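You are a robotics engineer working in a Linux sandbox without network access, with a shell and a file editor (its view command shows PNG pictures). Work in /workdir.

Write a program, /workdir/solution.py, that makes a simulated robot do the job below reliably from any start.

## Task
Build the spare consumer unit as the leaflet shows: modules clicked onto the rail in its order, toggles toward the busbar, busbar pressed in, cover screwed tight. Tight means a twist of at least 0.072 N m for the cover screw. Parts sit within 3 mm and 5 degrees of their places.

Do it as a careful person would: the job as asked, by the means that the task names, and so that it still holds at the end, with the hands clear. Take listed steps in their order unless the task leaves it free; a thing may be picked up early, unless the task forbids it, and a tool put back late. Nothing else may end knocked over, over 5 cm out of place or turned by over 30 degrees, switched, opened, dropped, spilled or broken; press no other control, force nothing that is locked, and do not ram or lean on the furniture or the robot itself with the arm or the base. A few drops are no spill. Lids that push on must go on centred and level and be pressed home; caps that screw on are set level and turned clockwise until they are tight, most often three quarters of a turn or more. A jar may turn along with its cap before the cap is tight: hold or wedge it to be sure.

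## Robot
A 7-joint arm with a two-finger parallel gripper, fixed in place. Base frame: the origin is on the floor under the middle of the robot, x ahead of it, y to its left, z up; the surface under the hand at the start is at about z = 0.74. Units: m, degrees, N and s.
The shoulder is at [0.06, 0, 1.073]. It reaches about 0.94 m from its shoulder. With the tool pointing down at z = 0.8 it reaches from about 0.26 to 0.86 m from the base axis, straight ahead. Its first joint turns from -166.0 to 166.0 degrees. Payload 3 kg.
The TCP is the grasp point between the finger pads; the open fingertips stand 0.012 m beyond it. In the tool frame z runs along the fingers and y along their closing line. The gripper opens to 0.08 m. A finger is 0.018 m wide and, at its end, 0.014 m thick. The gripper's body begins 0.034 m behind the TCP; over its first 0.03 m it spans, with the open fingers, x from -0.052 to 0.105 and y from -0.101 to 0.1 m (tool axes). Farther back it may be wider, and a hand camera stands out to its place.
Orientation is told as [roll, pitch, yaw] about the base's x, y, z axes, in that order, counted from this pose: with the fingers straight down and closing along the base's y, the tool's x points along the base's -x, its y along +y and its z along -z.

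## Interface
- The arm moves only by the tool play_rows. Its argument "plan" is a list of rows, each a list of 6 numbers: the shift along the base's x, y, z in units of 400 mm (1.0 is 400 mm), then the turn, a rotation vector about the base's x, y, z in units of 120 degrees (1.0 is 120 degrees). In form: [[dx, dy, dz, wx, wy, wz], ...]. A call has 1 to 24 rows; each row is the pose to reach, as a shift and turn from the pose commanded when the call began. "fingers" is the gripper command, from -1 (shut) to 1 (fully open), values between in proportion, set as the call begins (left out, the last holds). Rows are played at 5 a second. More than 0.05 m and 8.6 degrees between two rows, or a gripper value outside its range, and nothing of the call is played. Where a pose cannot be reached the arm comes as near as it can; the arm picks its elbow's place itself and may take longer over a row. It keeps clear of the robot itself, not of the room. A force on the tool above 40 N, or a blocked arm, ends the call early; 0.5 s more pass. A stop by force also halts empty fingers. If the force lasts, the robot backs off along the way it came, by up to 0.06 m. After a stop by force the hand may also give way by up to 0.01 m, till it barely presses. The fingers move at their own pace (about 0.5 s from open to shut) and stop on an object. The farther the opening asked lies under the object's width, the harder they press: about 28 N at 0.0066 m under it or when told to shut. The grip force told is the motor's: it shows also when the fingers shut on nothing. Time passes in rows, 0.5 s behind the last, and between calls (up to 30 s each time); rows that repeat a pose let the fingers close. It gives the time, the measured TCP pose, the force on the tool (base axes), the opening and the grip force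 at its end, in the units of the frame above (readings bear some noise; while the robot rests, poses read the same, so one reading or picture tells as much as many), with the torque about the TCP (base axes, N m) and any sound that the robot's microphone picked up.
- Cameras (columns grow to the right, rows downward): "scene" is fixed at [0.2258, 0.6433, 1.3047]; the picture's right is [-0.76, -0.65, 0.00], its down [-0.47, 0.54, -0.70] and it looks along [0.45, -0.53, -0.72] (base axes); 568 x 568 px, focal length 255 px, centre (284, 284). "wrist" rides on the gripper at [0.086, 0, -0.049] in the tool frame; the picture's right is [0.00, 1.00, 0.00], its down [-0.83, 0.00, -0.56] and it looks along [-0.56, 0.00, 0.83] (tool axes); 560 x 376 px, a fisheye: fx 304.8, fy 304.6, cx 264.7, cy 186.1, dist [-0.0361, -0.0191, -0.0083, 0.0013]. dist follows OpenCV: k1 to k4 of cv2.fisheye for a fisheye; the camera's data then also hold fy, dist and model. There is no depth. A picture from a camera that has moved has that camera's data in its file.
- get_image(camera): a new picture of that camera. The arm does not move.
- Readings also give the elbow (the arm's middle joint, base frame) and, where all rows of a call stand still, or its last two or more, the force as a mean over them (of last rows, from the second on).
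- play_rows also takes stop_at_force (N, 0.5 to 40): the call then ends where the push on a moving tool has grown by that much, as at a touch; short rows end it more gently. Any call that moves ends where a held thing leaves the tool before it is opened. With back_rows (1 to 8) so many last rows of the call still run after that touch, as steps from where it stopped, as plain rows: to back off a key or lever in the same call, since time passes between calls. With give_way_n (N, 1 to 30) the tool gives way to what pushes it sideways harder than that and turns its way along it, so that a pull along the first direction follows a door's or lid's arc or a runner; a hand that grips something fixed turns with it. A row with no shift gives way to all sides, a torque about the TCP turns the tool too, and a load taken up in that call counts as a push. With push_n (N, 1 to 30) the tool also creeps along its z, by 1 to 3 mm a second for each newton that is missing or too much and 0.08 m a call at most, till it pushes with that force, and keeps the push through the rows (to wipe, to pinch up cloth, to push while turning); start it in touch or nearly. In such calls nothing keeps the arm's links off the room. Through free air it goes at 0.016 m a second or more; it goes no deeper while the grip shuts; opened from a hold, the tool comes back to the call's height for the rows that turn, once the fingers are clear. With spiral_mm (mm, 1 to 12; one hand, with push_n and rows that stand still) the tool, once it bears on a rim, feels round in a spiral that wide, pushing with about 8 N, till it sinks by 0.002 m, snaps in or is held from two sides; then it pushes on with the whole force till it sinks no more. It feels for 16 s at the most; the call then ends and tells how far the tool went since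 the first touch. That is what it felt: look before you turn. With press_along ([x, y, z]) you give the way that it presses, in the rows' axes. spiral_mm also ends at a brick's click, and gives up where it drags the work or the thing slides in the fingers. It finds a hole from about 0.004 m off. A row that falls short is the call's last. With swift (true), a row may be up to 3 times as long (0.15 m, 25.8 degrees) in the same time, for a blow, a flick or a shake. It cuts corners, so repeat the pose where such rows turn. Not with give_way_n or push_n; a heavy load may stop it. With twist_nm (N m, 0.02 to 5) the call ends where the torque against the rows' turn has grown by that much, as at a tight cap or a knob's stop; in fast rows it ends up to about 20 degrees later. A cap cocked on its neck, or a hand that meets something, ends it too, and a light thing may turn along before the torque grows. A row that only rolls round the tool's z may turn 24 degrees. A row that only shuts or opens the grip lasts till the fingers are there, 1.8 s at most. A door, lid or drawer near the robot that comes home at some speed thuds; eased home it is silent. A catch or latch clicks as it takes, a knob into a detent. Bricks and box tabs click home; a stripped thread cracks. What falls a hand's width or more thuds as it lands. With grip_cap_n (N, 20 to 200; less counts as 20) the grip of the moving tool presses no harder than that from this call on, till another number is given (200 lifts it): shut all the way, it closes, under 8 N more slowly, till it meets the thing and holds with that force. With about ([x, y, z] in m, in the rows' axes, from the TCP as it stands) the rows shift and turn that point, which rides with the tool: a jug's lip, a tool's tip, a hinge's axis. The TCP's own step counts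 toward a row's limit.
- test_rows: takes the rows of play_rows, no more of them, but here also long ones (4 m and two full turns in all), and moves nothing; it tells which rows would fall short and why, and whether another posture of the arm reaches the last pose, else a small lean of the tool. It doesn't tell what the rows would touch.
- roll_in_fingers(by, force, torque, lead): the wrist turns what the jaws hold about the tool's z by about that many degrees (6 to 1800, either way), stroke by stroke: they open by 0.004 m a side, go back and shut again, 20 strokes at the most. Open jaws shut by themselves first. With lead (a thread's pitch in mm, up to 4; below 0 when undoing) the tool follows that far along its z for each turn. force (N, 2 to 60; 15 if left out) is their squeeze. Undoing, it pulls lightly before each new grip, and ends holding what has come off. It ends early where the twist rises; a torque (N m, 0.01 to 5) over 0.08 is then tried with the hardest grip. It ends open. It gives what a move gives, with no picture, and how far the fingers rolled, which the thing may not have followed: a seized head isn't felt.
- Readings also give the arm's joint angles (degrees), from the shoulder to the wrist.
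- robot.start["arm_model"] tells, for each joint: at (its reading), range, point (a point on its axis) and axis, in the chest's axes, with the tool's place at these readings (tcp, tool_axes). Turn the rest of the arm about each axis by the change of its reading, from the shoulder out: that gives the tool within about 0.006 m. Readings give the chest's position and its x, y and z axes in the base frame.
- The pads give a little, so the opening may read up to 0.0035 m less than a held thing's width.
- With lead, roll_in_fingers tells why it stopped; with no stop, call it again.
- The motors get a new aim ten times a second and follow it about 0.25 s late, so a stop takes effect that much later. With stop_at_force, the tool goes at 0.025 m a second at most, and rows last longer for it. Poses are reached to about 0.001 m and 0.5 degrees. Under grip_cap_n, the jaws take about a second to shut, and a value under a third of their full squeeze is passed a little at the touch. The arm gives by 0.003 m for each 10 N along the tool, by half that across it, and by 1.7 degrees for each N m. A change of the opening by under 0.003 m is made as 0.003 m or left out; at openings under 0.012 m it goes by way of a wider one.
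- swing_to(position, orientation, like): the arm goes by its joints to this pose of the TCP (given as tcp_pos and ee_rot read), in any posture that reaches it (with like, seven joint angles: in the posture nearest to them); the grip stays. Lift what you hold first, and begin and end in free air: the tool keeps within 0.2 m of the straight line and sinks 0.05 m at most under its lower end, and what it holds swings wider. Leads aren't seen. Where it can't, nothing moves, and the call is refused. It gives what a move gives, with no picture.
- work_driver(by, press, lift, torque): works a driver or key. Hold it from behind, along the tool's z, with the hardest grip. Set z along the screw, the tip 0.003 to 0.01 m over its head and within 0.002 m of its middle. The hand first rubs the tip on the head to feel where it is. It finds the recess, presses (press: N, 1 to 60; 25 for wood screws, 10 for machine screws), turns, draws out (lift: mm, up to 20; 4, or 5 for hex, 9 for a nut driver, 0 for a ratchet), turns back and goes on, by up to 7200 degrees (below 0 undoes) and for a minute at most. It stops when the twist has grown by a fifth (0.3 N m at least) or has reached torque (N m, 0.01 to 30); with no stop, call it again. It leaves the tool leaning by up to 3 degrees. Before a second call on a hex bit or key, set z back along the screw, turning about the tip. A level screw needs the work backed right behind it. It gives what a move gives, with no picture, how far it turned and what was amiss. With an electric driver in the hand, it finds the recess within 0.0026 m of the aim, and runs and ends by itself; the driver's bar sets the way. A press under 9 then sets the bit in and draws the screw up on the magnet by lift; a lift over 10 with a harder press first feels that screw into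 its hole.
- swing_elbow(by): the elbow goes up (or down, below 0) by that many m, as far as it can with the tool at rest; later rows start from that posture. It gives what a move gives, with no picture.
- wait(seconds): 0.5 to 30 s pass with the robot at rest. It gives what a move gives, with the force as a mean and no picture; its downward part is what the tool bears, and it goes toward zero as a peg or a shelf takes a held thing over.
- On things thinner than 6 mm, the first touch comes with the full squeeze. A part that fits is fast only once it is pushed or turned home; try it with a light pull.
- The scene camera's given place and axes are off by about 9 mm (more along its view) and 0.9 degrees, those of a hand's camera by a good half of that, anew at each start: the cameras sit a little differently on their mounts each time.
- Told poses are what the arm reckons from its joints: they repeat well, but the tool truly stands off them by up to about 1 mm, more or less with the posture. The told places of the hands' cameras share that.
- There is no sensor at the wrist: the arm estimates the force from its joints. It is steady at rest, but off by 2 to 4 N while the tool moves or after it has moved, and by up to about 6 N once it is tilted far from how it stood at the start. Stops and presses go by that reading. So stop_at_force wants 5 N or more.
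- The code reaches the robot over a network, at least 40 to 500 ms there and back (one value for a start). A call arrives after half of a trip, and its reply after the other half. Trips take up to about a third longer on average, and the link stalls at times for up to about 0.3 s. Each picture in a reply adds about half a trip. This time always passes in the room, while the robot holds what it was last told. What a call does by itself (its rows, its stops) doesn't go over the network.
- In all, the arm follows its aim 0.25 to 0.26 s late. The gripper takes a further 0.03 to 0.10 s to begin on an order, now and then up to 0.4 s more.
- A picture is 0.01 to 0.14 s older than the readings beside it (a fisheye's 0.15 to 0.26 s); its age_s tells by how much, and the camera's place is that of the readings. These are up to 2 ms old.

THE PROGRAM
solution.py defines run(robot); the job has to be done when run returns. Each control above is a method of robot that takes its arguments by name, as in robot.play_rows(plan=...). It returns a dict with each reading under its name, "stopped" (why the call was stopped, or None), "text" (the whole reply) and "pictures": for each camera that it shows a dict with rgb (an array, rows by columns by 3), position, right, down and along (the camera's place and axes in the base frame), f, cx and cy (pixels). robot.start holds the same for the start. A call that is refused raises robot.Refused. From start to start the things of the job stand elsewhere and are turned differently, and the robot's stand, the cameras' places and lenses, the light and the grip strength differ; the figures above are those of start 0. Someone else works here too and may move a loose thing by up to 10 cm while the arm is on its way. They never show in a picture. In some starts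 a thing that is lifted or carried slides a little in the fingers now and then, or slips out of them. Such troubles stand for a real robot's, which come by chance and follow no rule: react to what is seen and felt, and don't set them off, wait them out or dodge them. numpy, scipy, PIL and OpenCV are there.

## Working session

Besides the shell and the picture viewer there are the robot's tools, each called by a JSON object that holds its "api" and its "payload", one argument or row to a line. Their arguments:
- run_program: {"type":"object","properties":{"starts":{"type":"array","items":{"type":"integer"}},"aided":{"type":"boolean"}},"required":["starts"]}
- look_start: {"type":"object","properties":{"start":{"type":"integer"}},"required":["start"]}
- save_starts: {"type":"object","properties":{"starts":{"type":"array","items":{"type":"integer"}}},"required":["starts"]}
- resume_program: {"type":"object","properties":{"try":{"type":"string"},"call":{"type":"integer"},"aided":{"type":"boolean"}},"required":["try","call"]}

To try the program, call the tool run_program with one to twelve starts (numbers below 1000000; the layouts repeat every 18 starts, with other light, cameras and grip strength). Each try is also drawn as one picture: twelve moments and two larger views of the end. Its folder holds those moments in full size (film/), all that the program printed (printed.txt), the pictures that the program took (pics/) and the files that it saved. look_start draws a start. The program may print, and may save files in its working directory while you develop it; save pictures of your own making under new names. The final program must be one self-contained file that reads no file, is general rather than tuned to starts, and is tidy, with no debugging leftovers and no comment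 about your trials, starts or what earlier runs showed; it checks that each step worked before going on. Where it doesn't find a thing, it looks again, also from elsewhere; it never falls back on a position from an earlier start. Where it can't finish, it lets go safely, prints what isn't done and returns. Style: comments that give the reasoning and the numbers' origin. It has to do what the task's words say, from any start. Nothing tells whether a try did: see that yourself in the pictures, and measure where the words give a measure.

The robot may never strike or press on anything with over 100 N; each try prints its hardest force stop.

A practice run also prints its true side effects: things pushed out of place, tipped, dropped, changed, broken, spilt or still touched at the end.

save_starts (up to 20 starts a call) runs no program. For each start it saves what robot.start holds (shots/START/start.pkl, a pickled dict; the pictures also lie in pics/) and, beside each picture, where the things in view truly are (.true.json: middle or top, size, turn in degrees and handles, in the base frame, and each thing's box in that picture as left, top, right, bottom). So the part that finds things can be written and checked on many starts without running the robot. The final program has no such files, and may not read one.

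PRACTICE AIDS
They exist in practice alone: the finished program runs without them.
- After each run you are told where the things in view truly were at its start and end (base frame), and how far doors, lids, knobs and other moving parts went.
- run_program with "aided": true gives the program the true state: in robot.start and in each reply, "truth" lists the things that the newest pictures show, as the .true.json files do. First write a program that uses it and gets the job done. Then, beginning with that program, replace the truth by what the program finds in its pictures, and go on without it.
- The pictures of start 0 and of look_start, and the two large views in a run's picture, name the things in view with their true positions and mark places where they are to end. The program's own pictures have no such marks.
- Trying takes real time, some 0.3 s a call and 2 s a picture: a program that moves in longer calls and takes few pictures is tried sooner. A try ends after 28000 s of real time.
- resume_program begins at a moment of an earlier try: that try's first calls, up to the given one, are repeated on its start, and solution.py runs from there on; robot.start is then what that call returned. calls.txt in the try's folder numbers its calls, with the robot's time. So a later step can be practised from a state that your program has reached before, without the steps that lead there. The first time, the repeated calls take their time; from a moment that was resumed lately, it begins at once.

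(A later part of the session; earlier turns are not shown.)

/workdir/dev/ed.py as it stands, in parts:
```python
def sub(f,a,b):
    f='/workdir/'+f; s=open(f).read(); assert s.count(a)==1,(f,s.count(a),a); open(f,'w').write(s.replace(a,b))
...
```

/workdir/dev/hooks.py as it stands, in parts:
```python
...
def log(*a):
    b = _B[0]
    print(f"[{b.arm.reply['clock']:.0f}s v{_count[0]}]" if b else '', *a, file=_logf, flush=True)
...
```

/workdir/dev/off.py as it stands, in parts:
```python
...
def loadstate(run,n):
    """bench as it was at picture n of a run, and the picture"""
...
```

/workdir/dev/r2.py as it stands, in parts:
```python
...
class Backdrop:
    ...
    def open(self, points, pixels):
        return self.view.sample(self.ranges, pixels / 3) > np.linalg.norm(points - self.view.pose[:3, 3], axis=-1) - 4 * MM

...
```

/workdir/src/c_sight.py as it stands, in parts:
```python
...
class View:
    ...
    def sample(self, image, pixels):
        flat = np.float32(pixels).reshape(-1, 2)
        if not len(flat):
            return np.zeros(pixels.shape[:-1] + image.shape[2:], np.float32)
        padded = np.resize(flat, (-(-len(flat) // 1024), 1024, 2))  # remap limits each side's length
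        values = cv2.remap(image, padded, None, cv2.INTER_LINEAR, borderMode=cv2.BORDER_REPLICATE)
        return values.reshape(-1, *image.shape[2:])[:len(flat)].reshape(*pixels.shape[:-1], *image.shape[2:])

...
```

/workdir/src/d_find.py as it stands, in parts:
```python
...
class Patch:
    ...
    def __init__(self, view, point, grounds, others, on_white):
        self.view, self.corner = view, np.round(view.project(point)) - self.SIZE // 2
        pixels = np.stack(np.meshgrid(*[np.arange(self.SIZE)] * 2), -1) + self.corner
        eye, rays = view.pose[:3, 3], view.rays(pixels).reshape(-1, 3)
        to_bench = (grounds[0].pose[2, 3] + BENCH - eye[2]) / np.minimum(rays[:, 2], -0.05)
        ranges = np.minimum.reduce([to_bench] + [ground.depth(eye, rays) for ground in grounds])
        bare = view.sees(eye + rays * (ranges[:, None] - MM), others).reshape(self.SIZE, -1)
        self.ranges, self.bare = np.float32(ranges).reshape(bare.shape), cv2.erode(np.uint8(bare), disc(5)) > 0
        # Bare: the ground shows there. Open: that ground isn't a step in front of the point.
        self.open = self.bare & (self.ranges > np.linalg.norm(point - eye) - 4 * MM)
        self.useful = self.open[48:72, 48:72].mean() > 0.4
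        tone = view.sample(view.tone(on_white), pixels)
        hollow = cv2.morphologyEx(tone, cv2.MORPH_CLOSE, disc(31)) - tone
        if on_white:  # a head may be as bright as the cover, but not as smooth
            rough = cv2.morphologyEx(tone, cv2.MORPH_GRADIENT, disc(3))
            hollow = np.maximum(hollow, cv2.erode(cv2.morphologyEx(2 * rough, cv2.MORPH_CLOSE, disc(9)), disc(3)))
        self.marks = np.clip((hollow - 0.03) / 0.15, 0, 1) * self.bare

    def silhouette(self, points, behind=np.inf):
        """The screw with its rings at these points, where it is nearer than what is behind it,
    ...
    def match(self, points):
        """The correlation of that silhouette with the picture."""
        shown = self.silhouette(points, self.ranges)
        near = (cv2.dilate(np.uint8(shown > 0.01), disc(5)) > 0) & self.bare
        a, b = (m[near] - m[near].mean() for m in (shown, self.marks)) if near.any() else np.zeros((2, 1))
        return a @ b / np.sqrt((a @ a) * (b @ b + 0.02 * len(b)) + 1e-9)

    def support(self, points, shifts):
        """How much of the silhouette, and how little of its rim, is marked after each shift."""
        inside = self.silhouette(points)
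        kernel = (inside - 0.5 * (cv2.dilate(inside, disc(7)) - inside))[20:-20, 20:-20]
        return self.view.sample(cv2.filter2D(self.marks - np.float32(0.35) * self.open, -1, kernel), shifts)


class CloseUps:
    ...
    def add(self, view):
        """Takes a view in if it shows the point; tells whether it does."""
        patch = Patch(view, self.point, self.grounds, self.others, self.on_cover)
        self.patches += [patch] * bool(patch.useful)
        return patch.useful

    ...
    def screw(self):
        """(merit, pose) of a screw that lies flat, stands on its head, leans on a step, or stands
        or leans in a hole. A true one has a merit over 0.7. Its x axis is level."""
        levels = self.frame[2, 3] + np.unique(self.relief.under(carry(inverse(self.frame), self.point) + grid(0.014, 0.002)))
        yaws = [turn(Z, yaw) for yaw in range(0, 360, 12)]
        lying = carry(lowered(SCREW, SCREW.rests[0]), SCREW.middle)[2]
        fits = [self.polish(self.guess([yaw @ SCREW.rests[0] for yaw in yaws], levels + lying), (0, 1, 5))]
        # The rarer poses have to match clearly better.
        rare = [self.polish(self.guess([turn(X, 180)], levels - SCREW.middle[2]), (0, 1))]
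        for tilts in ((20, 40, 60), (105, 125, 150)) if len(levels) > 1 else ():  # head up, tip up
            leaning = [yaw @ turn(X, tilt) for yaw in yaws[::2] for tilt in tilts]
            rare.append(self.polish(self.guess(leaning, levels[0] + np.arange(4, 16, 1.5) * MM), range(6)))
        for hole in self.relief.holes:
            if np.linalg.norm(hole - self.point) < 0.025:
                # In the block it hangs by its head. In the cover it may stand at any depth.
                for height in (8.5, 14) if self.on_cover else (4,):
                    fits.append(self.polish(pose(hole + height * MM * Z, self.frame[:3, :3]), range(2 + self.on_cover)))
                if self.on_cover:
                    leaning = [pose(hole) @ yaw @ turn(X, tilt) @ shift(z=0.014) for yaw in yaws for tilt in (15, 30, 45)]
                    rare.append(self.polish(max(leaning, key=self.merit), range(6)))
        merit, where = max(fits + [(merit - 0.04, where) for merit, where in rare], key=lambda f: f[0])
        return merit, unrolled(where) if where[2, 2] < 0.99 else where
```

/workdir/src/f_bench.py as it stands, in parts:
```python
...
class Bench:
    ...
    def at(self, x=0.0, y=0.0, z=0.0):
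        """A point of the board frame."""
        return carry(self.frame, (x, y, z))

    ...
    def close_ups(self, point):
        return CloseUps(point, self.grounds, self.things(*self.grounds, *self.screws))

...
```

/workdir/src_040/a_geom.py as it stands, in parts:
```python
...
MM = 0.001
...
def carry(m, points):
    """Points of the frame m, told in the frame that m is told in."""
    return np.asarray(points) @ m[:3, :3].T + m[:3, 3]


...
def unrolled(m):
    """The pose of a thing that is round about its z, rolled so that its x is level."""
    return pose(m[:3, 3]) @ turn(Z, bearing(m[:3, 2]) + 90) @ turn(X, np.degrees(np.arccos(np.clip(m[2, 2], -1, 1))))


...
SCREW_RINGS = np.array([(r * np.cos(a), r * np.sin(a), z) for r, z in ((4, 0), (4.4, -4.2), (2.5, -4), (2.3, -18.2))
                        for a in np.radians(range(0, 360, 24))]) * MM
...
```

```bash
cd /workdir; cat src/g_hand.py
```

```text
# ---------------------------------------------------------------------------- taking and putting

TOUCH = 6        # N; the force reading drifts by up to 4 N while the arm moves
# How far a held thing may be off in the tool's frame: the pads centre it and square it up.
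HELD = np.array([0.004, 0.0003, 0.004, 0.01, 0.1, 0.01])


def spots(reach_x, reach_y, step):
    """Offsets that fill an ellipse, from its middle outward."""
    offsets = grid(max(reach_x, reach_y), step)[:, :2]
    sizes = np.hypot(*(offsets / (reach_x, reach_y)).T)
    return offsets[np.argsort(sizes, kind="stable")[:np.sum(sizes <= 1)]]


def squared_up(in_hand, planned):
    """A part's pose in the tool's frame once the pads have centred it and turned its faces
    parallel to them, which leaves only its shifts along them and its turn between them."""
    error = in_hand @ inverse(planned)
    return shift(error[0, 3], 0, error[2, 3]) @ turn(Y, np.degrees(rotation_between(planned, in_hand)[1])) @ planned


class Hand:
    """Takes parts, carries them and puts them down."""

    def __init__(self, bench):
        self.bench, self.arm = bench, bench.arm
        self.move, self.seen = None, None

    def tool_for(self, where):
        """The tool's pose that puts the held part there."""
        return where @ inverse(self.bench.in_hand)

    @property
    def held_pose(self):
        return self.arm.pose @ self.bench.in_hand

    def holds(self):
        """The pads give by up to 3.5 mm, also round a screw's shank."""
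        grip = self.move.grip
        least = 1.5 * MM if grip.rough else grip.width - 3.5 * MM
        return least < self.arm.opening < grip.width + 2 * MM and self.arm.reply["finger_force"] > 5

    def check_hold(self):
        if not self.holds():
            raise Trouble(f"the {self.bench.held.name} is not in the fingers")

    def feel(self, goal, force=TOUCH, step=0.003):
        """Goes toward a pose until the tool touches something; tells whether it did. The force
        reading may stop it in free air, so a stop counts only if 2 mm more won't move it."""
        arm, touched = self.arm, False
        way = unit(goal[:3, 3] - arm.aim[:3, 3])
        for _ in range(6):
            stopped = arm.play(arm.line(arm.aim, goal, step), stop_at_force=force)
            arm.aim = here = arm.pose
            if stopped:
                arm.play([pose(2 * MM * way) @ here] * 2)
                touched = (arm.pose - here)[:3, 3] @ way < 0.8 * MM
                arm.play([arm.pose])
            if self.bench.held:
                self.check_hold()
            if touched or not stopped or (goal - arm.pose)[:3, 3] @ way < 0:
                break
        return touched

    def rise(self, height):
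        self.arm.move(shift(z=height) @ self.arm.aim, step=0.015)

    def fetch(self, part, park=False):
        """Brings the part into a grip in which it can be mounted, and tells whether it is so. With
        park, or if modules have to come off the rail for it, it is left on a free place instead."""
        bench, mover, views = self.bench, part, None
        for _ in range(24):
            views = views or bench.locate(mover)
            anchor = bench.frame if part is bench.driver else bench.base.pose
            goals = [] if park else part.spun(anchor @ part.place)
            row = [module for module in bench.modules if module.mounted and bench.in_base(part) and not bench.busbar.mounted]
            move = next_move(self.arm.joints, part, goals, bench.things(), bench.frame, row)
            park = park or move.part.mounted
            if move.part is not mover:
                mover, views = move.part, None
            elif self.take(move, views):
                if move.final:
                    part.place = inverse(anchor) @ move.goal
                    return True
                self.put(move.goal)
                if park and mover is part:
                    return False
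                mover, views = part, None
        raise Trouble(f"the {part.name} can't be brought into a good grip")

    def take(self, move, views):
        """Takes the part, unless a last look from just above shows that the plan is stale."""
        bench, arm, part, grip = self.bench, self.arm, move.part, move.grip
        part.pose, self.move = move.start, move
        arm.grip(grip.width + 2 * grip.room)
        try:
            bench.travel(shift(z=0.05) @ part.pose @ grip.tool)
            if forearm_room(arm.joints, Relief(bench.things(), bench.frame), [arm.reply["joint angles"]]) < 0.045:
                raise NoWay("the forearm would come down on something")
        except NoWay:
            part.failures += [part.pose @ grip.tool] * 3
            return False
        views.append(bench.snap())
        if not bench.measure(part, views):
            raise Trouble(f"the {part.name} has moved")
        moved, degrees = part.middle - carry(move.start, part.shape.middle), gap(part.pose, move.start)[1]
        if np.linalg.norm(moved) > 3 * MM or degrees > (10 if part.shape is SCREW else 4) and not grip.rough:
            return False
        if grip.rough:  # there is no room to go anywhere else
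            part.pose = move.start
        self.lower_to(part, grip)
        if part.home is None:
            part.home = part.pose
        arm.grip(0)
        part.mounted = False
        if not self.holds():
            raise Trouble(f"the fingers missed the {part.name}")
        bench.held, bench.in_hand = part, squared_up(inverse(arm.pose) @ part.pose, inverse(grip.tool))
        if not part.shape.round and not grip.rough:
            self.seen = self.sighting(bench.in_hand)
            if self.seen is None:
                self.let_go()
                raise Trouble(f"the {part.name} isn't in the fingers as planned")
        self.rise(0.03)
        self.check_hold()
        return True

    def lower_to(self, part, grip):
        """Brings the open fingers down round a part. The pictures tell heights only to 1.5 mm,
        so fingers that are to come nearer to the ground than that feel for it."""
        bench, arm, tool = self.bench, self.arm, part.pose @ grip.tool
        spare = Relief(bench.things(part), bench.frame).clearance(tool, fingers(arm.opening), 0)[0]
        arm.move(shift(z=0.035) @ tool)
        near = spare < 1.5 * MM
        if self.feel(shift(z=0.005 * near) @ tool, TOUCH + 1, 0.005) \
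                or near and self.feel(shift(z=-0.004) @ tool, TOUCH + 1, 0.0015):
            higher = arm.pose[2, 3] + min(spare, MM) - tool[2, 3]
            if higher > 3 * MM:
                raise Trouble(f"the fingers met something on their way to the {part.name}")
            if near:
                part.pose = shift(z=higher) @ part.pose
            tool = shift(z=higher) @ tool
        arm.settle(tool)

    def sighting(self, guess, view=None):
        """The held part's pose in the tool's frame as a picture shows it, or None."""
        bench = self.bench
        view, others, tool = view or bench.snap(), bench.things(), self.arm.pose
        fits = []
        for tilt in (0, 0, -6, 6, -14, 14, -25, 25):
            trial = bench.held.placed(tool @ turn(Y, tilt) @ guess)
            if fits:  # it isn't where it was
                slide(trial, [view], others, grid(0.012, 0.001, tool[:3, 0], tool[:3, 2]))
            share = fit([trial], [view], others, (8, 6, 4, 3, 2, 2), HELD, tool[:3, :3])
            fits.append((share, inverse(tool) @ trial.pose))
            if fits[0][0] > 0.5:
                break
        merit, seen = max(fits, key=lambda f: f[0])
        return seen if merit > 0.3 else None

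    def differ(self, a, b, view):
        """Whether two poses of the held part differ by more than a fit's scatter. A slide along
        the pads shows in the picture's rows, where that scatter stays under 3 pixels."""
        a, b = (carry(view.tool @ m, self.bench.held.shape.edges) for m in (a, b))
        rows = np.abs(view.project(a) - view.project(b))[view.sees(a), 1]
        return rows.mean() > 3 and np.linalg.norm(a - b, axis=1).mean() > 1.5 * MM

    def inspect(self):
        """Looks whether the part has slid in the fingers, and gives the view. From so near, a fit
        is off by up to 2 mm along the line of sight, but by the same each time: its change counts."""
        bench = self.bench
        self.check_hold()
        view = bench.snap()
        if bench.held.shape.round or self.move.grip.rough:
            return view
        seen = self.sighting(self.seen, view)
        if seen is None:
            raise Trouble(f"it is unclear how the {bench.held.name} sits in the fingers")
        if self.differ(self.seen, seen, view) and self.differ(bench.in_hand, seen, view):
            # A first picture that is further off than that was spoilt, or the part had already moved.
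            before = bench.in_hand if self.differ(bench.in_hand, self.seen, view) else self.seen
            bench.in_hand, self.seen = seen @ inverse(before) @ bench.in_hand, seen
        return view

    def press(self, most):
        """Presses straight down from a touch until something snaps, then eases off. The arm
        springs sideways under load, so the aim gives way to the side force that this makes."""
        arm = self.arm
        snaps, zero = arm.heard["snap"], arm.force
        for depth in [4, 2.5] + [1.5] * 10:
            aside = np.clip((arm.force - zero)[:2], -5, 5) * 0.2 * MM
            arm.play([shift(*aside, -depth * MM) @ arm.aim] * 2)
            if arm.heard["snap"] > snaps or arm.force[2] > most:
                break
        arm.play([arm.pose] * 2)
        return arm.heard["snap"] > snaps

    def touch(self, point, yaw):
        """Feels for a point from above with the shut fingers; gives how much higher it is."""
        tool = tool_pose(point + FINGERTIP * Z, yaw)
        self.arm.grip(0)
        self.bench.travel(shift(z=0.015) @ tool)
        self.feel(shift(z=-0.008) @ tool, step=0.002)
        return self.arm.pose[2, 3] - tool[2, 3]

    def poke(self, point, yaw, most):
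        """Presses on a point from above with the shut fingers."""
        if self.touch(point, yaw) > -5 * MM:
            self.press(most)
        self.rise(0.02)

    def let_go(self, where=None):
        self.bench.held.pose = self.held_pose if where is None else where
        self.arm.grip(self.move.grip.width + 2 * self.move.grip.room)
        self.bench.held = None
        self.rise(0.05)

    def put(self, where, inspect=True):
        """Sets the held part down on a free place."""
        self.bench.travel(shift(z=0.03) @ self.tool_for(where), spare=0.02 * self.move.grip.rough)
        if inspect:
            self.inspect()
        tool = self.tool_for(where)
        self.arm.move(shift(z=0.028) @ tool)
        self.feel(shift(z=-0.015 if self.move.grip.rough else -0.005) @ tool)
        self.let_go(None if self.move.grip.rough else where)

    def set_down_here(self):
        arm = self.arm
        arm.aim = arm.pose
        if self.bench.held and self.holds():
            self.feel(shift(z=self.bench.frame[2, 3] + BENCH - arm.pose[2, 3]) @ arm.pose, step=0.005)
            self.let_go()

    def free(self):
        """After trouble: ends with empty fingers well above the bench. A part that is still
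        held is set down; one that has slipped out is looked for."""
        bench, arm, move = self.bench, self.arm, self.move
        arm.play([arm.pose] * 2)
        arm.aim = arm.pose
        if move:
            move.part.failures.append((move.goal if bench.held and self.holds() else move.start) @ move.grip.tool)
        if bench.held and self.holds():
            planner = Planner(arm.joints, bench.held, bench.things(), bench.frame)
            places = [move.start] + planner.free_places()
            try:
                self.put(places[planner.costs(places, [move.grip]).argmin()], inspect=False)
            except Trouble:
                self.set_down_here()
        lost, last_seen = bench.held, bench.held and bench.held.placed(self.held_pose).middle
        bench.held = self.move = None
        if arm.opening > 2 * MM and arm.reply["finger_force"] > 5:  # they have shut on something unplanned
            arm.grip(arm.opening + 0.008)
        if bench.frame is not None:
            arm.play(arm.line(arm.aim, shift(z=max(0, bench.frame[2, 3] + 0.17 - arm.aim[2, 3])) @ arm.aim, 0.015))
            arm.aim = arm.pose
        if lost:
            bench.search(lost, last_seen)
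```

```bash
cd /workdir; cat src/b_arm.py; grep -n "66[4-9]\.\|67[01]\." runs/041_start64/calls.txt | cut -c1-260
```

```text
# ---------------------------------------------------------------------------- the arm

def read_pose(reply):
    rotation = Rotation.from_euler("xyz", reply["ee_rot"], degrees=True).as_matrix()
    return pose(reply["tcp_pos"], rotation) @ FINGERS_DOWN


HARD = 8  # degrees left to a joint's limit


class Joints:
    """The arm's kinematics from robot.start, to tell beforehand which poses it can reach."""

    def __init__(self, start):
        model = start["arm_model"]
        chest = pose(start["chest position"], np.transpose(start["chest axes"]))
        self.zero = np.radians(model["at"])
        self.axes = unit(np.array(model["axis"]) @ chest[:3, :3].T)
        self.points = carry(chest, model["point"])
        self.tool = chest @ pose(model["tcp"], np.transpose(model["tool_axes"]))
        self.limits = np.array(model["range"], float)
        # The elbow is straight at 27 degrees, where the arm is singular; stay short of that.
        self.limits[3, 0] = 32
        self.limits[2] = (-100, 100)  # the elbow stays up

    def forward(self, angles):
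        """For rows of joint angles (radians): the tool's poses, the joints' axes and points."""
        frame = np.tile(np.eye(4), (len(angles), 1, 1))
        axes, points = [], []
        for axis, point, angle in zip(self.axes, self.points, (angles - self.zero).T):
            axes.append(frame[:, :3, :3] @ axis)
            points.append(frame[:, :3, :3] @ point + frame[:, :3, 3])
            step = np.tile(np.eye(4), (len(angles), 1, 1))
            step[:, :3, :3] = Rotation.from_rotvec(angle[:, None] * axis).as_matrix()
            step[:, :3, 3] = point - step[:, :3, :3] @ point
            frame = frame @ step
        return frame @ self.tool, np.stack(axes, 1), np.stack(points, 1)

    def roll_for(self, goal):
        """The last joint's angle if the arm stood in one upright plane (degrees)."""
        middle = self.limits[6].mean()
        return middle + wrap(bearing(goal[:3, 3] - self.points[0]) - tool_yaw(goal) - middle)

    def solve(self, goals):
        """Elbow-up postures (degrees) for tool poses, and each one's ease: the degrees that
        are left to the nearest joint limit, or -1 where the pose is out of reach."""
        goals = np.array(goals).reshape(-1, 4, 4)
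        angles, ease = self._solve(goals, 0, np.array([1, 1, 0.1, 1, 1, 1, 1]))
        ease = np.minimum(ease, np.maximum(110 - np.abs(angles[:, 4]), HARD))
        # Where the upright plane won't do, the arm swings its elbow out and bends or flips its
        # wrist. That works, but is never counted as easy.
        for swung in ((0, 0, 0, 0, 0, -50, 0), *((-80 * s, 20, 80 * s, 40, -115 * s, 0, 80 * s) for s in BOTH)):
            hard = np.flatnonzero(ease < HARD)
            if len(hard):
                other, other_ease = self._solve(goals[hard], swung, np.ones(7))
                other_ease = np.minimum(other_ease, HARD)
                better = other_ease > ease[hard]
                angles[hard[better]], ease[hard[better]] = other[better], other_ease[better]
        return angles, ease

    def _solve(self, goals, swung, freedom):
        q = np.radians(np.add(swung, [[bearing(g[:3, 3] - self.points[0]), 30, 0, 100, 0, 50, self.roll_for(g)]
                                      for g in goals]))
        low, high = np.radians(self.limits).T
        for _ in range(25):
            tools, axes, points = self.forward(q)
            twist = Rotation.from_matrix(goals[:, :3, :3] @ tools[:, :3, :3].transpose(0, 2, 1))
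            miss = np.hstack([goals[:, :3, 3] - tools[:, :3, 3], 0.3 * twist.as_rotvec()])
            jacobian = np.concatenate([np.cross(axes, tools[:, None, :3, 3] - points), 0.3 * axes], 2)
            jacobian *= freedom[:, None]
            gram = jacobian.transpose(0, 2, 1) @ jacobian + 3e-4 * np.eye(6)
            step = (jacobian @ np.linalg.solve(gram, miss[..., None]))[..., 0] * freedom
            q = np.clip(q + step / np.maximum(1, np.abs(step).max(1, keepdims=True) / 0.4), low, high)
        ease = np.degrees(np.minimum(q - low, high - q).min(1))
        return np.degrees(q), np.where(np.linalg.norm(miss, axis=1) < 1.5 * MM, ease, -1.0)


class Arm:
    """Moves in straight lines. Rows count from the commanded pose, which the robot doesn't
    tell: aim keeps track of it, and is set anew from the reading wherever nothing pushes."""

    def __init__(self, robot):
        self.robot = robot
        self.joints = Joints(robot.start)
        self.heard = collections.Counter()
        self._note(robot.start)
        self.aim = self.pose

    def _note(self, reply):
        self.reply = reply
        self.pose = read_pose(reply)
        self.opening = reply["gripper_width"]
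        self.force = np.array(reply.get("mean force", reply["force"]), float)
        self.listen(reply)
        return reply

    def listen(self, reply):
        self.heard.update({sound: str(reply.get("heard", "")).count(sound) for sound in ("snap", "pop")})
        return reply

    @property
    def catches(self):
        """How many push fits hold: each snaps as it takes and pops as it lets go."""
        return self.heard["snap"] - self.heard["pop"]

    def _send(self, control, **arguments):
        try:
            return self._note(getattr(self.robot, control)(**arguments))
        except self.robot.Refused as refusal:
            raise NoWay(str(refusal)) from refusal

    def lift_elbow(self):
        self._send("swing_elbow", by=0.3)
        self.aim = self.pose

    def _rows(self, goals):
        rows, last = [], np.zeros(3)
        for goal in goals:  # a turn that has passed 180 degrees goes on the same way
            near = rotation_between(self.aim, goal)
            last = min(near, near - 2 * np.pi * unit(near), key=lambda v: np.linalg.norm(v - last))
            rows.append([*((goal[:3, 3] - self.aim[:3, 3]) / 0.4), *(np.degrees(last) / 120)])
        return rows

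    def reaches(self, goals):
        try:
            return "every row is in reach" in self.listen(self.robot.test_rows(plan=self._rows(goals)))["text"]
        except self.robot.Refused:
            return False

    def play(self, goals, **options):
        """Plays poses as rows; gives the reason if the robot stopped before the last."""
        for first in range(0, len(goals), 24):
            part = goals[first:first + 24]
            stopped = self._send("play_rows", plan=self._rows(part), **options)["stopped"]
            self.aim = self.pose if stopped else part[-1]
            if stopped:
                return stopped
        return None

    @staticmethod
    def line(start, goal, step, swing=8.0):
        metres, degrees = gap(start, goal)
        count = max(1, int(np.ceil(max(metres / step, degrees / swing))))
        return [blend(start, goal, (k + 1) / count) for k in range(count)]

    def move(self, *goals, step=0.04, swing=8.0, **options):
        """Through free air, by way of the given poses. Anything in the way is trouble."""
        rows = []
        for goal in goals:
            rows += self.line(rows[-1] if rows else self.aim, goal, step, swing)
        stopped = self.play(rows + rows[-1:], **options)
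        self.aim = self.pose
        metres, degrees = gap(self.pose, goals[-1])
        if stopped or metres > 5 * MM or degrees > 3:
            raise Trouble(stopped or f"the arm fell {metres / MM:.0f} mm and {degrees:.0f} degrees short")

    def settle(self, goal, **options):
        """A move, with what is left of the arm's 1 mm of tracking error taken out."""
        self.move(goal, **options)
        for _ in range(2):
            metres, degrees = gap(self.pose, goal)
            if metres > 0.35 * MM or degrees > 0.25:
                self.move(goal)

    def grip(self, opening):
        """Sets the fingers; a row that stands still lasts until they are there."""
        for _ in range(3):  # the jolt of meeting a fixed thing may halt them
            if not self.play([self.aim] * 2, fingers=float(np.clip(opening / 0.04 - 1, -1, 1))):
                break

    def route(self, goal, height, other_way=False, drawn_in=False):
        """Poses that lead up to a height, across, and down to the goal. The hand goes round
        the robot, and turns the way that should keep its last joint inside its range. Far out,
        a leaning hand can't turn; drawn in, it turns upright and within 0.55 m."""
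        a, b = first, last = [shift(z=max(0, height - m[2, 3])) @ m for m in (self.aim, goal)]
        if drawn_in:
            a, b = (tool_pose((*(m[:2, 3] * min(1, 0.55 / np.hypot(*m[:2, 3]))), m[2, 3]), tool_yaw(m)) for m in (a, b))
        azimuths = [bearing(m[:3, 3] - self.joints.points[0]) for m in (a, b)]
        spin = (azimuths[1] - azimuths[0]) - (self.joints.roll_for(b) - self.reply["joint angles"][6])
        spin += wrap(tool_yaw(b) - tool_yaw(a) - spin)
        spin -= 360 * np.sign(spin) * other_way
        unspun = pose(b[:3, 3], turn(Z, -spin)[:3, :3] @ b[:3, :3])
        count = max(1, int(np.ceil(max(abs(spin), abs(azimuths[1] - azimuths[0])) / 20)))
        across = []
        for part in np.arange(1, count + 1) / count:
            m = blend(a, unspun, part)
            radius = np.interp(part, (0, 1), [np.hypot(*p[:2, 3]) for p in (a, b)])
            at = (*(unit(m[:2, 3]) * max(np.hypot(*m[:2, 3]), min(radius, 0.5))), m[2, 3])
            across.append(pose(at, turn(Z, spin * part)[:3, :3] @ m[:3, :3]))
        return [first, a, *across, last, goal] if drawn_in else [first, *across, goal]


467:467 664.1 s play_rows
468:468 664.2 s get_image
469:469 665.5 s play_rows
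470:470 667.3 s play_rows
471:471 669.3 s play_rows
472:472 670.4 s play_rows
473:473 671.2 s play_rows
```

```bash
cd /workdir; export OMP_NUM_THREADS=1; cp -r src src_041; PYTHONPATH=dev python3 - <<'E'
from ed import *
sub('src/d_find.py','''        self.marks = np.clip((hollow - 0.03) / 0.15, 0, 1) * self.bare
''','''        self.marks = np.clip((hollow - 0.03) / 0.15, 0, 1) * self.bare
        self.bright = np.log(view.sample(view.rgb, pixels)[..., 0] + 4)
''')
sub('src/d_find.py','''    def support(self, points, shifts):''','''    def glitter(self, points):
        """How much the brightness varies over the silhouette: by 0.3 or more on steel, by 0.1 on a stain."""
        inside = (self.silhouette(points, self.ranges) > 0.6) & self.bare
        return np.ptp(np.percentile(self.bright[inside], (10, 90))) if inside.any() else 0.0

    def support(self, points, shifts):''')
sub('src/d_find.py','''        return merit, unrolled(where) if where[2, 2] < 0.99 else where''','''        merit *= min(1, np.mean([patch.glitter(carry(where, SCREW_RINGS)) for patch in self.patches]) / 0.2)
        return merit, unrolled(where) if where[2, 2] < 0.99 else where''')
E
cat > dev/m3.py <<'E'
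from off import *
import re
k=0
for f in sorted(glob.glob('/workdir/runs/0[34]*_start*/log.txt')):
    run=f.split('/')[-2]
    if int(run[:3])<39: continue
    seen=[]
    for l in open(f):
        m=re.match(r'\[(\d+)s v(\d+)\]   screw 1 ([-\d.]+) \(([-\d.]+),([-\d.]+),([-\d.]+)\)(.*)',l)
        if not m or float(m[3])<0.5: continue
        p=np.array([float(m[i]) for i in (4,5,6)])
        if p[2]<60 and 'start48' not in run or any(np.linalg.norm(p-q)<8 for q in seen): continue
        seen.append(p); k+=1
        if k%2!=int(sys.argv[1]): continue
        b,v=loadstate(run,int(m[2]))
        c=b.close_ups(b.at(*p*MM)); 
        if not c.add(v): continue
        merit,where=c.screw()
        print(run,m[2],m[3],round(merit,2),p.round(),round(c.patches[0].glitter(carry(where,SCREW_RINGS)),2),flush=True)
E
(./o m3.py 0 > /tmp/m2a.txt &) ; ./o m3.py 1 > /tmp/m2b.txt; sleep 5; cat /tmp/m2?.txt | awk '{print $NF, $0}' | sort -n | head -12
```

```text
0.01 041_start48 52 0.73 0.05 [200. 207.  -8.] 0.01
0.12 041_start48 24 0.65 0.37 [132. 173.  -8.] 0.12
0.36 041_start46 101 0.92 0.92 [  0. 113.  86.] 0.36
0.39 041_start51 127 0.92 0.92 [  -0. -112.   84.] 0.39
0.4 040_start34 118 0.92 0.92 [ -0. 113.  85.] 0.4
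0.4 041_start51 115 0.93 0.91 [ -1. 114.  86.] 0.4
0.41 040_start32 106 0.9 0.9 [  0. 113.  78.] 0.41
0.41 040_start39 137 0.93 0.93 [ -2. 113.  88.] 0.41
0.42 041_start40 109 0.9 0.9 [  0. 113.  78.] 0.42
0.43 039_start2 183 0.92 0.9 [ -1. 113.  85.] 0.43
0.44 040_start19 110 0.93 0.93 [  -1. -112.   85.] 0.44
0.44 041_start40 139 0.91 0.9 [  -0. -112.   83.] 0.44
```

```bash
cd /workdir; cat src/e_plan.py
```

```text
# ---------------------------------------------------------------------------- room for the hand

class Relief:
    """The height of the highest thing over each square mm of the board frame. What is
    clear of it can also come straight down to there and leave straight up."""

    CORNER, SIZE = np.array([-0.4, -0.75]), np.array([900, 1500])

    def __init__(self, things, frame):
        self.frame = frame
        heights = np.full(self.SIZE, BENCH, np.float32)
        boxes = [carry(inverse(frame) @ thing.pose, list(itertools.product(*hull)))
                 for thing in things for hull in thing.shape.slices]
        for corners in sorted(boxes, key=lambda c: c[:, 2].max()):
            footprint = cv2.convexHull(np.int32((corners[:, :2] - self.CORNER)[:, ::-1] / MM * 16))
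            cv2.fillConvexPoly(heights, footprint, float(corners[:, 2].max()), shift=4)
        self.widened = {0: heights}
        self.holes = [carry(thing.pose, hole[[0, 1, 3]]) for thing in things for hole in thing.shape.holes]

    def widen(self, margin):
        if margin not in self.widened:
            self.widened[margin] = cv2.dilate(self.widened[0], disc(2 * margin + 1))
        return self.widened[margin]

    def under(self, points, margin=0):
        """The greatest height within a margin (mm) of each point of the board frame."""
        cells = np.clip((points[..., :2] - self.CORNER) / MM + 0.5, 0, self.SIZE - 1).astype(np.int32)
        return self.widen(margin)[cells[..., 0], cells[..., 1]]

    def clearance(self, poses, points, margin):
        """For each pose: how high over all things a cloud of points stays that rides on it."""
        local = np.float32(inverse(self.frame) @ np.reshape(poses, (-1, 4, 4)))
        spots = np.float32(points) @ local[:, :3, :3].transpose(0, 2, 1) + local[:, None, :3, 3]
        return (spots[..., 2] - self.under(spots, margin)).min(1)


def swept(profile, ys, step):
    """Points round a profile in the tool's x and z, at each of the ys (mm)."""
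    profile = np.array(profile, float)
    ring = np.vstack([np.linspace(a, b, int(np.ceil(np.linalg.norm(b - a) / step)), endpoint=False)
                      for a, b in zip(profile, np.roll(profile, -1, 0))])
    return np.array([(x, y, z) for x, z in ring for y in ys]) * MM


# The hand, from the task's figures: its tapered body, the camera's cube on its stalk, the
# box on the other side, and the wrist.
FINGERTIP = 12.3 * MM
HAND = np.vstack([
    swept([(-24, -34), (24, -34), (32, -70), (32, -104), (-32, -104), (-32, -70)], np.linspace(-101, 101, 27), 9),
    swept([(70, -52), (84, -43), (100, -52), (107, -64), (100, -85), (30, -105), (30, -85)], np.linspace(-21, 21, 6), 9),
    swept([(-53, -45), (-28, -45), (-28, -104), (-53, -104)], np.linspace(-21, 21, 6), 9),
    swept([(-48, -104), (48, -104), (55, -260), (-55, -260)], np.linspace(-45, 45, 7), 16)])
FINGER = np.vstack([swept([(-9, 12.3), (9, 12.3), (9, -6), (-9, -6)], np.linspace(0, 14, 6), 3),
                    swept([(-10.5, -6), (10.5, -6), (10.5, -20), (-10.5, -20)], (0, 7, 14, 17, 20), 4),
                    swept([(-10.5, -20), (10.5, -20), (10.5, -36), (-10.5, -36)], (5, 12, 19, 23, 27), 4)])
# The forearm and the joints behind the wrist are taken as a row of balls.
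BALL = 0.075 * unit(np.array(list(itertools.product((-1, -0.5, 0, 0.5, 1), (-1, -0.5, 0, 0.5, 1), (-1, -0.2)))))


def fingers(opening):
    one = FINGER + opening / 2 * Y
    return np.vstack([one, one * (1, -1, 1)])


def forearm_room(joints, relief, angles):
    """How high over all things the forearm stays in each posture. Near the wrist it bulges
    out to one side, along the sixth joint's axis."""
    _, axes, points = joints.forward(np.radians(angles))
    elbow, wrist = points[:, 3], points[:, 5]
    middles = [wrist + (elbow - wrist) * part + aside * axes[:, 5]
               for part, aside in ((0, 0), (0, 0.06), (0.2, 0.04), (0.4, 0))]
    balls = carry(inverse(relief.frame), np.stack(middles, 1))[:, :, None] + BALL
    return (balls[..., 2] - relief.under(balls, 15)).min((1, 2))


def arm_ease(joints, relief, tools):
    """Joints.solve's ease, but -1 also where the forearm would meet something. In a hard pose
    the arm may well hold its elbow lower than the model does."""
    angles, ease = joints.solve(tools)
    return np.where(forearm_room(joints, relief, angles) > 0.04 * (ease <= HARD), ease, -1.0)


# ---------------------------------------------------------------------------- grips

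# tool: the tool's pose in the part's frame; room: how far each finger stands off before it
# shuts; cost: how much less sure the grip is than the part's best one; mounts: whether the
# part can be put in its place with it; rough: whether it may turn any way in the pads.
Grip = collections.namedtuple("Grip", "tool width room cost mounts rough", defaults=[False])


def both_ways(at, down, closing, width, room, cost, mounts=False):
    """The two grips with the TCP at a point and the fingers along down (mm)."""
    return [Grip(pose(np.array(at) * MM, np.column_stack([np.cross(y, down), y, down])),
                 width * MM, room * MM, cost, mounts) for y in (closing, -closing)]


def sin_cos(degrees):
    return np.sin(np.radians(degrees)), np.cos(np.radians(degrees))


def module_grips(shape):
    """A module is longer than the jaws open, so it is mostly taken by the ends of its nose.
    Leaning fingers turn a lying module upright, or reach a far one."""
    half = float(shape.high[1] / MM)
    grips = []
    for lean in (0, 12, 24, 35, 45, 55, 65, 75, 90):
        s, c = sin_cos(lean)
        height = 44.1 + 2 + 12.3 * c + 9 * s  # the finger's lowest corner clears the shoulder
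        insets = [0] * (lean < 50) + [half] * (lean > 20) + [half - 8] * (lean > 20 and half > 12)
        for side, inset in itertools.product(BOTH if lean else (1,), insets):
            # The fingers are wider than a module, so they keep 2 mm away from its neighbour.
            grips += both_ways((0, -side * inset + 2 * (lean < 20), height), (0, side * s, -c), X, 44.8, 6,
                               0.3 * (inset == half), mounts=lean < 20)
    for lean in (0, -20, 20, -35, 35, -50, 50):  # by the nose's sides, to move it only
        s, c = sin_cos(lean)
        grips += both_ways((0, 0, 56), (s, 0, -c), Y, 2 * half, 5, 0.3)
    for side, lean in itertools.product(BOTH, (0, -20, 20)):  # lying, from notch to nose
        s, c = sin_cos(lean)
        grips += both_ways((4, -side * (half - 1), 36.6), (s, side * c, 0), Z, 62.8, 5, 0.5)
    return grips


def busbar_grips():
    """By the ends of its tab. The fingers' end faces just clear the bar, and when they lean,
    the ground that it lies on. Leaning most, they get only half of the tab, so they go nearest."""
    grips = []
    for lean, side in itertools.product((0, 15, 25, 40, 45, 50, 55, 78, 90), BOTH):
        s, c = sin_cos(lean)
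        x = 3.5 - 9 * c if lean > 20 else 0
        z = (17.3 if 30 < lean < 60 else 18.3) + (9 * s if x - 9 * c > -4.2 else (x + 4.2) * s / c)
        grips += both_ways((side * (x - 12.3 * s), 0, z + 12.3 * c), (side * s, 0, -c), Y, 27.8, 6, 0, mounts=lean < 55)
    # Lying, from its back to its prongs' tips, to move it only. Of a leaning finger, the part
    # that is lower than the prongs lies 5 mm behind the middle of its end.
    for side, (lean, y) in itertools.product(BOTH, [(0, 0), *itertools.product((0, -30, 30), (-27, 27, -45, 45))]):
        s, c = sin_cos(lean)
        width = 16.8 if y else 25.8
        grips += both_ways((side * (3.5 - 12.3 * c - 9 * abs(s)), y + 5 * np.sign(lean) - 12.3 * s, width / 2),
                           (side * c, s, 0), Z, width, 5, 1 + abs(y) / 40 + abs(lean) / 10)
    return grips


def cover_grips():
    return [grip for side, lean in itertools.product(BOTH, (0, -15, 15)) for s, c in [sin_cos(lean)]
            for grip in both_ways((46 * side, 0, 40.2 + 12.3 * c + 9 * abs(s)), (0, s, -c), X, 11.4, 8,
                                  abs(lean) / 10, mounts=True)]


def screw_grips():
    """By the head, which comes 2.5 mm inside the fingers' ends and as far inside their
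    corners, so that leaning fingers reach it on the ground. Leaning by 50 degrees there, the
    most that the hand allows, they have to lean by 31 degrees to hold it upright."""
    grips = both_ways((0, 0, 8.8), -Z, X, 8.4, 4, 0, mounts=True)
    for lean, x in itertools.product((31, 41, 56, 81, 106, 130, 155), (-6.2, 0, 6.2)):
        s, c = sin_cos(lean)
        grips += both_ways((0, x * c + 9.8 * s, -2 - x * s + 9.8 * c), (0, -s, -c), X, 8.4, 4,
                           0.5 * (lean > 31), mounts=lean < 45)
    return grips


def driver_grips():
    """By the handle, so near to its butt that this can swing in between the fingers; by the
    handle's neck or, at a pinch, by the shank to move it only."""
    places = ((175, 32.5, (57, 72, 87), 0), (135, 28.5, (60, 87, 115), 1), (116, 25.5, (60, 87, 115), 2),
              (92, 5.4, (87, 110), 6))
    return [grip for z, width, leans, cost in places for lean, room in itertools.product(leans, (6, 3))
            for s, c in [sin_cos(lean)] for up in [1 if width > 6 else 5]
            for grip in both_ways((0, up * s, z + up * c), (0, -s, -c), X, width, room, cost + (room < 6), lean == 57)]


class Part(Thing):
    """A loose thing with its grips and its place in the unit (base's frame). It is the same
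    again when turned about its z by any of spins."""

    def __init__(self, name, shape, place, grips, spins=(0,)):
        super().__init__(name, shape)
        self.place, self.grips, self.spins = place, grips, spins
        self.home = None  # where it lay when it was first taken
        self.mounted, self.tight = False, False
        self.failures = []  # the tool's poses at which something went wrong with it
        # True edge fits have merits from 0.33 up, false ones up to 0.15. A screw's silhouette
        # gives 0.75 or more, a stain on the bench up to 0.6.
        self.least_merit = 0.65 if shape is SCREW else 0.2

    def spun(self, where):
        return [where @ turn(Z, spin) for spin in self.spins]


Move = collections.namedtuple("Move", "part start grip goal final cost")


class Planner:
    """Finds the cheapest way to bring a part to its place, by one grip or by way of
    free places on the bench where it is put down and taken anew."""

    def __init__(self, joints, part, others, frame):
        self.joints, self.part, self.others, self.frame = joints, part, others, frame
        self.relief = Relief(others, frame)
        self.onward = 0.0  # what first_move found to be left to pay by way of the best stop

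    def strain(self, tools):
        """What the arm's posture adds to the cost of each pose, and each failure there before."""
        parts = np.array_split(tools, 1 + len(tools) // 1000)
        ease = np.concatenate([arm_ease(self.joints, self.relief, part) for part in parts])
        costs = np.where(ease > 4, np.maximum(0, 20 - ease) ** 2 / 50 + 5 * (ease <= HARD), np.inf)
        for failed in self.part.failures:
            costs += 2 * (np.abs((tools - failed) * (1, 1, 1, 10)).max((1, 2)) < 0.15)  # 9 degrees, 15 mm
        return costs

    def costs(self, poses, grips=None):
        """For each of the part's poses and each grip: its cost, or infinity."""
        relief, grips = self.relief, grips or self.part.grips
        tools = np.reshape(poses, (-1, 1, 4, 4)) @ np.array([grip.tool for grip in grips])
        tilt = np.degrees(np.arccos(np.clip(-tools[..., 2, 2], -1, 1)))
        costs = np.where((tilt < 76) & (np.abs(tools[..., 2, 1]) < 0.4), (tilt / 50) ** 2, np.inf)
        for k, grip in enumerate(grips):
            tips = fingers(grip.width + 2 * grip.room)
            # Cloud, margin beside it (mm) and under it, and the cost of having less.
            for cloud, beside, below, cost in ((tips, 1, 0.2 * MM, np.inf), (HAND, 5, 1.5 * MM, np.inf),
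                                               (tips, 5, 0, 1), (HAND, 15, 6 * MM, 1)):
                live = np.flatnonzero(np.isfinite(costs[:, k]))
                costs[live, k] += np.where(relief.clearance(tools[live, k], cloud, beside) > below, 0, cost)
            costs[:, k] += grip.cost
        live = np.isfinite(costs)
        if live.any():
            costs[live] += self.strain(tools[live])
        return costs

    def free_places(self, keep_off=None, rests=None):
        """Resting poses on the roomiest flat spots of board and bench that the arm reaches
        well, away from a point that is to be cleared."""
        relief, shape = self.relief, self.part.shape
        spots = grid(0.6, 0.01)
        x0, x1, y0, y1 = BENCH_TOP
        inside = np.minimum.reduce([spots[:, 0] - x0, x1 - spots[:, 0], spots[:, 1] - y0, y1 - spots[:, 1]])
        reach = np.linalg.norm((carry(self.frame, spots) - self.joints.points[0])[:, :2], axis=1)
        spots = spots[(inside > 0.05) & (reach > 0.33) & (reach < 0.74)]
        if keep_off is not None:
            spots = spots[np.linalg.norm((carry(self.frame, spots) - keep_off)[:, :2], axis=1) > 0.17]
        spots[:, 2] = ground_under(carry(self.frame, spots), self.frame)
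        # Roomy is far from the things that stand high, and from any step.
        cells = np.int32((spots[:, :2] - relief.CORNER) / MM).T
        heights = relief.widen(0)
        to_high, to_step = (cv2.distanceTransform(np.uint8(free), cv2.DIST_L2, 3)[cells[0], cells[1]] for free in
                            (heights < 25 * MM, relief.widen(1) == heights))
        roominess = np.where(to_step > 14, np.minimum(to_high, 130) + 2 * np.minimum(to_step, 50), -1)
        places = []
        for _ in range(16):
            best = roominess.argmax()
            if roominess[best] < 0:
                break
            roominess[np.linalg.norm(spots - spots[best], axis=1) < 0.06] = -1
            for rotation, yaw in itertools.product(rests or shape.rests, range(0, 360, 30)):
                place = pose(spots[best]) @ turn(Z, yaw) @ lowered(shape, rotation)
                points = carry(place, shape.skin[::2])
                level = spots[best, 2]
                if relief.under(points, 5).max() < level + MM and relief.under(points).min() > level - MM \
                        and points[:, 0].min() > x0 + 0.01 and np.abs(points[:, 1]).max() < y1 - 0.01:
                    places.append(self.frame @ place)
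        return places

    def ladders(self):
        """A lying busbar has to be turned by 90 degrees, but at the unit the hand can lean by only
        25 with ease. So on its way it may lean on the board's edge like a ladder, prongs down."""
        places, tilt = [], 28
        s, c = sin_cos(tilt)
        for side, y in itertools.product(BOTH, np.arange(-0.35, 0.36, 0.05)) if self.part.shape is BUSBAR else ():
            edge = (BOARD.low if side > 0 else BOARD.high)[0]
            place = self.frame @ shift(edge - side * (4.7 * MM - BENCH * s) / c, y, BENCH) @ turn(Y, side * tilt)
            if all(t.distance(carry(place, BUSBAR.edges[::9])).min() > 0.012 for t in self.others if t.shape is not BOARD):
                places.append(place)
        return places

    def enters_part(self, where, grip):
        """Whether the open fingers would come down on the part itself, as they may on a tilted one."""
        tips = carry(grip.tool, fingers(grip.width + 2 * grip.room)[::2])
        return any(self.part.shape.distance(tips + lift * where[2, :3]).min() < 0 for lift in np.arange(0, 0.02, 0.002))

    def first_move(self, goals, stops=()):
        """The first move of the cheapest way to one of the goals, or None; without goals, it
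        ends on one of the stops. Each putting down costs 3, each metre carried to it 2."""
        part = self.part
        starts, places = part.spun(part.pose), [*goals, *stops]
        taking = self.costs(starts)
        for start, grip in np.argwhere(np.isfinite(taking)) if not part.shape.round else ():
            taking[start, grip] += 6 * self.enters_part(starts[start], part.grips[grip])
        if not places or not np.isfinite(taking).any():
            return None
        costs = self.costs(places)
        costs[:len(goals), [not grip.mounts for grip in part.grips]] = np.inf
        away = np.array([np.linalg.norm(place[:3, 3] - starts[0][:3, 3]) for place in places])
        left = np.r_[np.zeros(len(goals)), np.full(len(stops), np.inf)]
        for _ in range(3):
            by_grip = (costs + left[:, None]).min(0)
            left = np.minimum(left, (costs + by_grip).min(1) + 3 + 2 * away)
        if not goals:  # where it is easily taken again
            left = costs.min(1) + 2 * away
        self.onward = left[len(goals):].min(initial=np.inf)
        total = taking.min(0) + costs + left[:, None]
        place, grip = np.unravel_index(total.argmin(), total.shape)
        if np.isfinite(total.min()):
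            return Move(part, starts[taking[:, grip].argmin()], part.grips[grip], places[place],
                        bool(place < len(goals)), total.min())
        return None

    def hand_turns(self, step, pitches, rolls):
        """Orientations of the tool, and the cost of each one's lean."""
        angles = list(itertools.product(range(0, 360, step), pitches, rolls))
        return (np.array([self.frame @ tool_pose((0, 0, 0), yaw, pitch) @ turn(X, roll) for yaw, pitch, roll in angles]),
                np.abs(angles) @ (0, 1 / 30, 1 / 10))

    def screw_pinches(self):
        """(tool, opening, cost) with the fingers just over the ground and the head between them."""
        part = self.part
        tips, head = fingers(25 * MM), carry(part.pose, -2 * MM * Z)
        ground = self.frame[2, 3] + self.relief.under(carry(inverse(self.frame) @ part.pose, SCREW_RINGS)).min()
        ground = max(ground, carry(part.pose, SCREW_RINGS)[:, 2].min() - 2 * MM)
        for tool, cost in zip(*self.hand_turns(10, (0, -2, 2, -4, 4, -7, 7, -12, 12, -20, 20, -30, 30),
                                               (0, -2.5, 2.5, -5, 5, -10, 10))):
            sunk = (tips @ tool[2, :3]).min()
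            skew = abs(tool[:3, 1] @ part.pose[:3, 2])  # best held across or end to end
            for along in (0, -3, 3, -6, 6):
                at = part.middle + along * MM * tool[:3, 0]
                at = at + (ground + 0.5 * MM - sunk - at[2]) / tool[2, 2] * tool[:3, 2]
                x, _, z = np.abs((head - at) @ tool[:3, :3]) / MM
                if x < 10 and z < 12:
                    yield pose(at, tool[:3, :3]), 25, \
                        cost + 3 * skew * np.sqrt(1 - skew ** 2) + max(0, x - 5) / 2 + max(0, z - 9)

    def face_pinches(self):
        """(tool, opening, cost) with the pads within 35 degrees of two opposite faces."""
        part, shape = self.part, self.part.shape
        turns, costs = self.hand_turns(15, (0, -15, 15, -30, 30, -45, 45), (0, -8, 8, -16, 16))
        depths, cells = np.arange(1, 72) * MM, set()
        for point, normal in zip(shape.skin, shape.normals):
            solid = depths[shape.distance(point - np.outer(depths, normal)) < 0]
            width = solid.max(initial=MM)
            middle = point - normal * width / 2
            cell = (*np.round(middle / (5 * shape.step)), *np.round(np.abs(normal) * 2))
            if width < min(69, 1.5 * len(solid)) * MM and cell not in cells:
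                cells.add(cell)
                skews = np.degrees(np.arccos(np.minimum(np.abs(turns[:, :3, 1] @ part.pose[:3, :3] @ normal), 1)))
                lever = np.linalg.norm(middle - shape.middle) / (25 * MM)
                for k, shallow, room in itertools.product(np.flatnonzero(skews < 35), (0, 1), (12, 24)):
                    at = carry(part.pose, middle) - 7 * MM * shallow * turns[k, :3, 2]
                    yield pose(at, turns[k, :3, :3]), min(80, 4 * round((width / MM + room) / 4)), \
                        costs[k] + skews[k] / 15 + lever + shallow

    def pinch(self):
        """For a part in a tight spot or an odd pose: a move to a free place with any pose of the
        hand that gets some of it between the pads, however it then turns in them. Or None."""
        part, screw = self.part, self.part.shape is SCREW
        options = list(self.screw_pinches() if screw else self.face_pinches())
        if not options:
            return None
        tools, openings, costs = map(np.array, zip(*options))
        relief = self.relief if screw else Relief([*self.others, part], self.frame)
        for body, beside, below, cost in ((False, 1, 0.2 * MM, np.inf), (True, 1, MM, np.inf), (False, 3, 0, 1),
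                                          (True, 3, 2 * MM, 2), (True, 6, 3 * MM, 1), (True, 12, 6 * MM, 1)):
            for opening in set(openings):
                live, cloud = np.flatnonzero(np.isfinite(costs) & (openings == opening)), fingers(opening * MM)
                for some in np.array_split(live, 1 + len(live) // 500):
                    costs[some] += np.where(relief.clearance(tools[some], HAND if body else cloud, beside) > below, 0, cost)
        best = np.argsort(costs)[:600]
        costs = costs[best] + self.strain(tools[best])
        if not np.isfinite(costs.min()):
            return None
        best = best[costs.argmin()]
        grip = Grip(inverse(part.pose) @ tools[best], (openings[best] - 6) * MM, 3 * MM, 0, False, rough=True)
        goal = self.landing(grip)
        return None if goal is None else Move(part, part.pose, grip, goal, False, 4 + costs.min())

    def landing(self, grip):
        """Where to let a pinched part go: on a free place, with the hand leant so that the part is
        near to a pose in which it rests, and will be easily taken from that. Or None."""
        part, shape, options = self.part, self.part.shape, []
        tips = carry(grip.tool, fingers(grip.width + 2 * grip.room))
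        for pitch, roll in itertools.product(range(-45, 46, 15), (0, -22, 22)):
            held = tool_pose((0, 0, 0), 0, pitch) @ turn(X, roll) @ inverse(pose(rotation=grip.tool[:3, :3]))
            tilts = [min(np.linalg.norm(held[2, :3] - spun[2, :3]) for spun in part.spun(rest)) for rest in shape.rests]
            drop = max(0, -carry(lowered(shape, held), tips)[:, 2].min())
            options.append((2 * min(tilts) + 0.6 * tilts[0] + drop / (20 * MM) + abs(pitch) / 150 + abs(roll) / 60, held, drop))
        for _, held, drop in sorted(options, key=lambda option: option[0])[:4]:
            places = np.reshape(self.free_places(part.middle, [held]), (-1, 4, 4))
            if len(places):
                costs = self.costs(shift(z=drop + 2 * MM) @ places, [grip])[:, 0] + np.minimum(self.costs(places).min(1), 10) \
                    + 4 * np.linalg.norm(places[:, :3, 3] - part.middle, axis=1)
                if np.isfinite(costs.min()):
                    return shift(z=drop + 2 * MM) @ places[costs.argmin()]
        return None


def next_move(joints, part, goals, things, frame, row=()):
    """The next move that brings a part nearer to its goals: of the part itself, or else of one
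    of the fewest loose neighbours without which there is room to take it. For a part that has
    fallen into the unit, modules may have to come off the row again, the last one first."""
    def planner(mover, gone=()):
        return Planner(joints, mover, [t for t in things if t is not mover and t not in gone], frame)

    def best(planner, pinching):
        direct = planner.first_move(goals)
        if direct and direct.cost < 3.5:  # no way by a stop costs less
            return direct
        move = planner.first_move(goals, planner.free_places() + planner.ladders() if goals else planner.free_places(part.middle))
        to_beat = (move.cost if move else 1000) - planner.onward
        pinch = pinching and to_beat > 5 and planner.pinch()
        return pinch if pinch and pinch.cost < to_beat else move

    near = sorted((t for t in things if t is not part and isinstance(t, Part) and not t.mounted),
                  key=lambda t: t.distance([part.middle])[0])[:5]
    near = [t for t in near if t.distance([part.middle])[0] < 0.2]
    groups = [gone for count in range(5) for gone in itertools.combinations(near, count)]
    # A pinch does a screw no harm. For the other parts it comes second to moving neighbours.
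    ways = [*itertools.product((False, True)[part.shape is SCREW:], groups),
            *((True, (*row[::-1][:count + 1], *near)) for count in range(len(row)))]
    for pinching, gone in ways:
        move = best(planner(part, gone), pinching)
        if move and not gone:
            return move
        for mover in map(planner, gone if move else ()):
            move = mover.first_move((), mover.free_places(part.middle)) or pinching and mover.pinch()
            if move:
                return move
    raise Trouble(f"there is no way to take the {part.name}")
```

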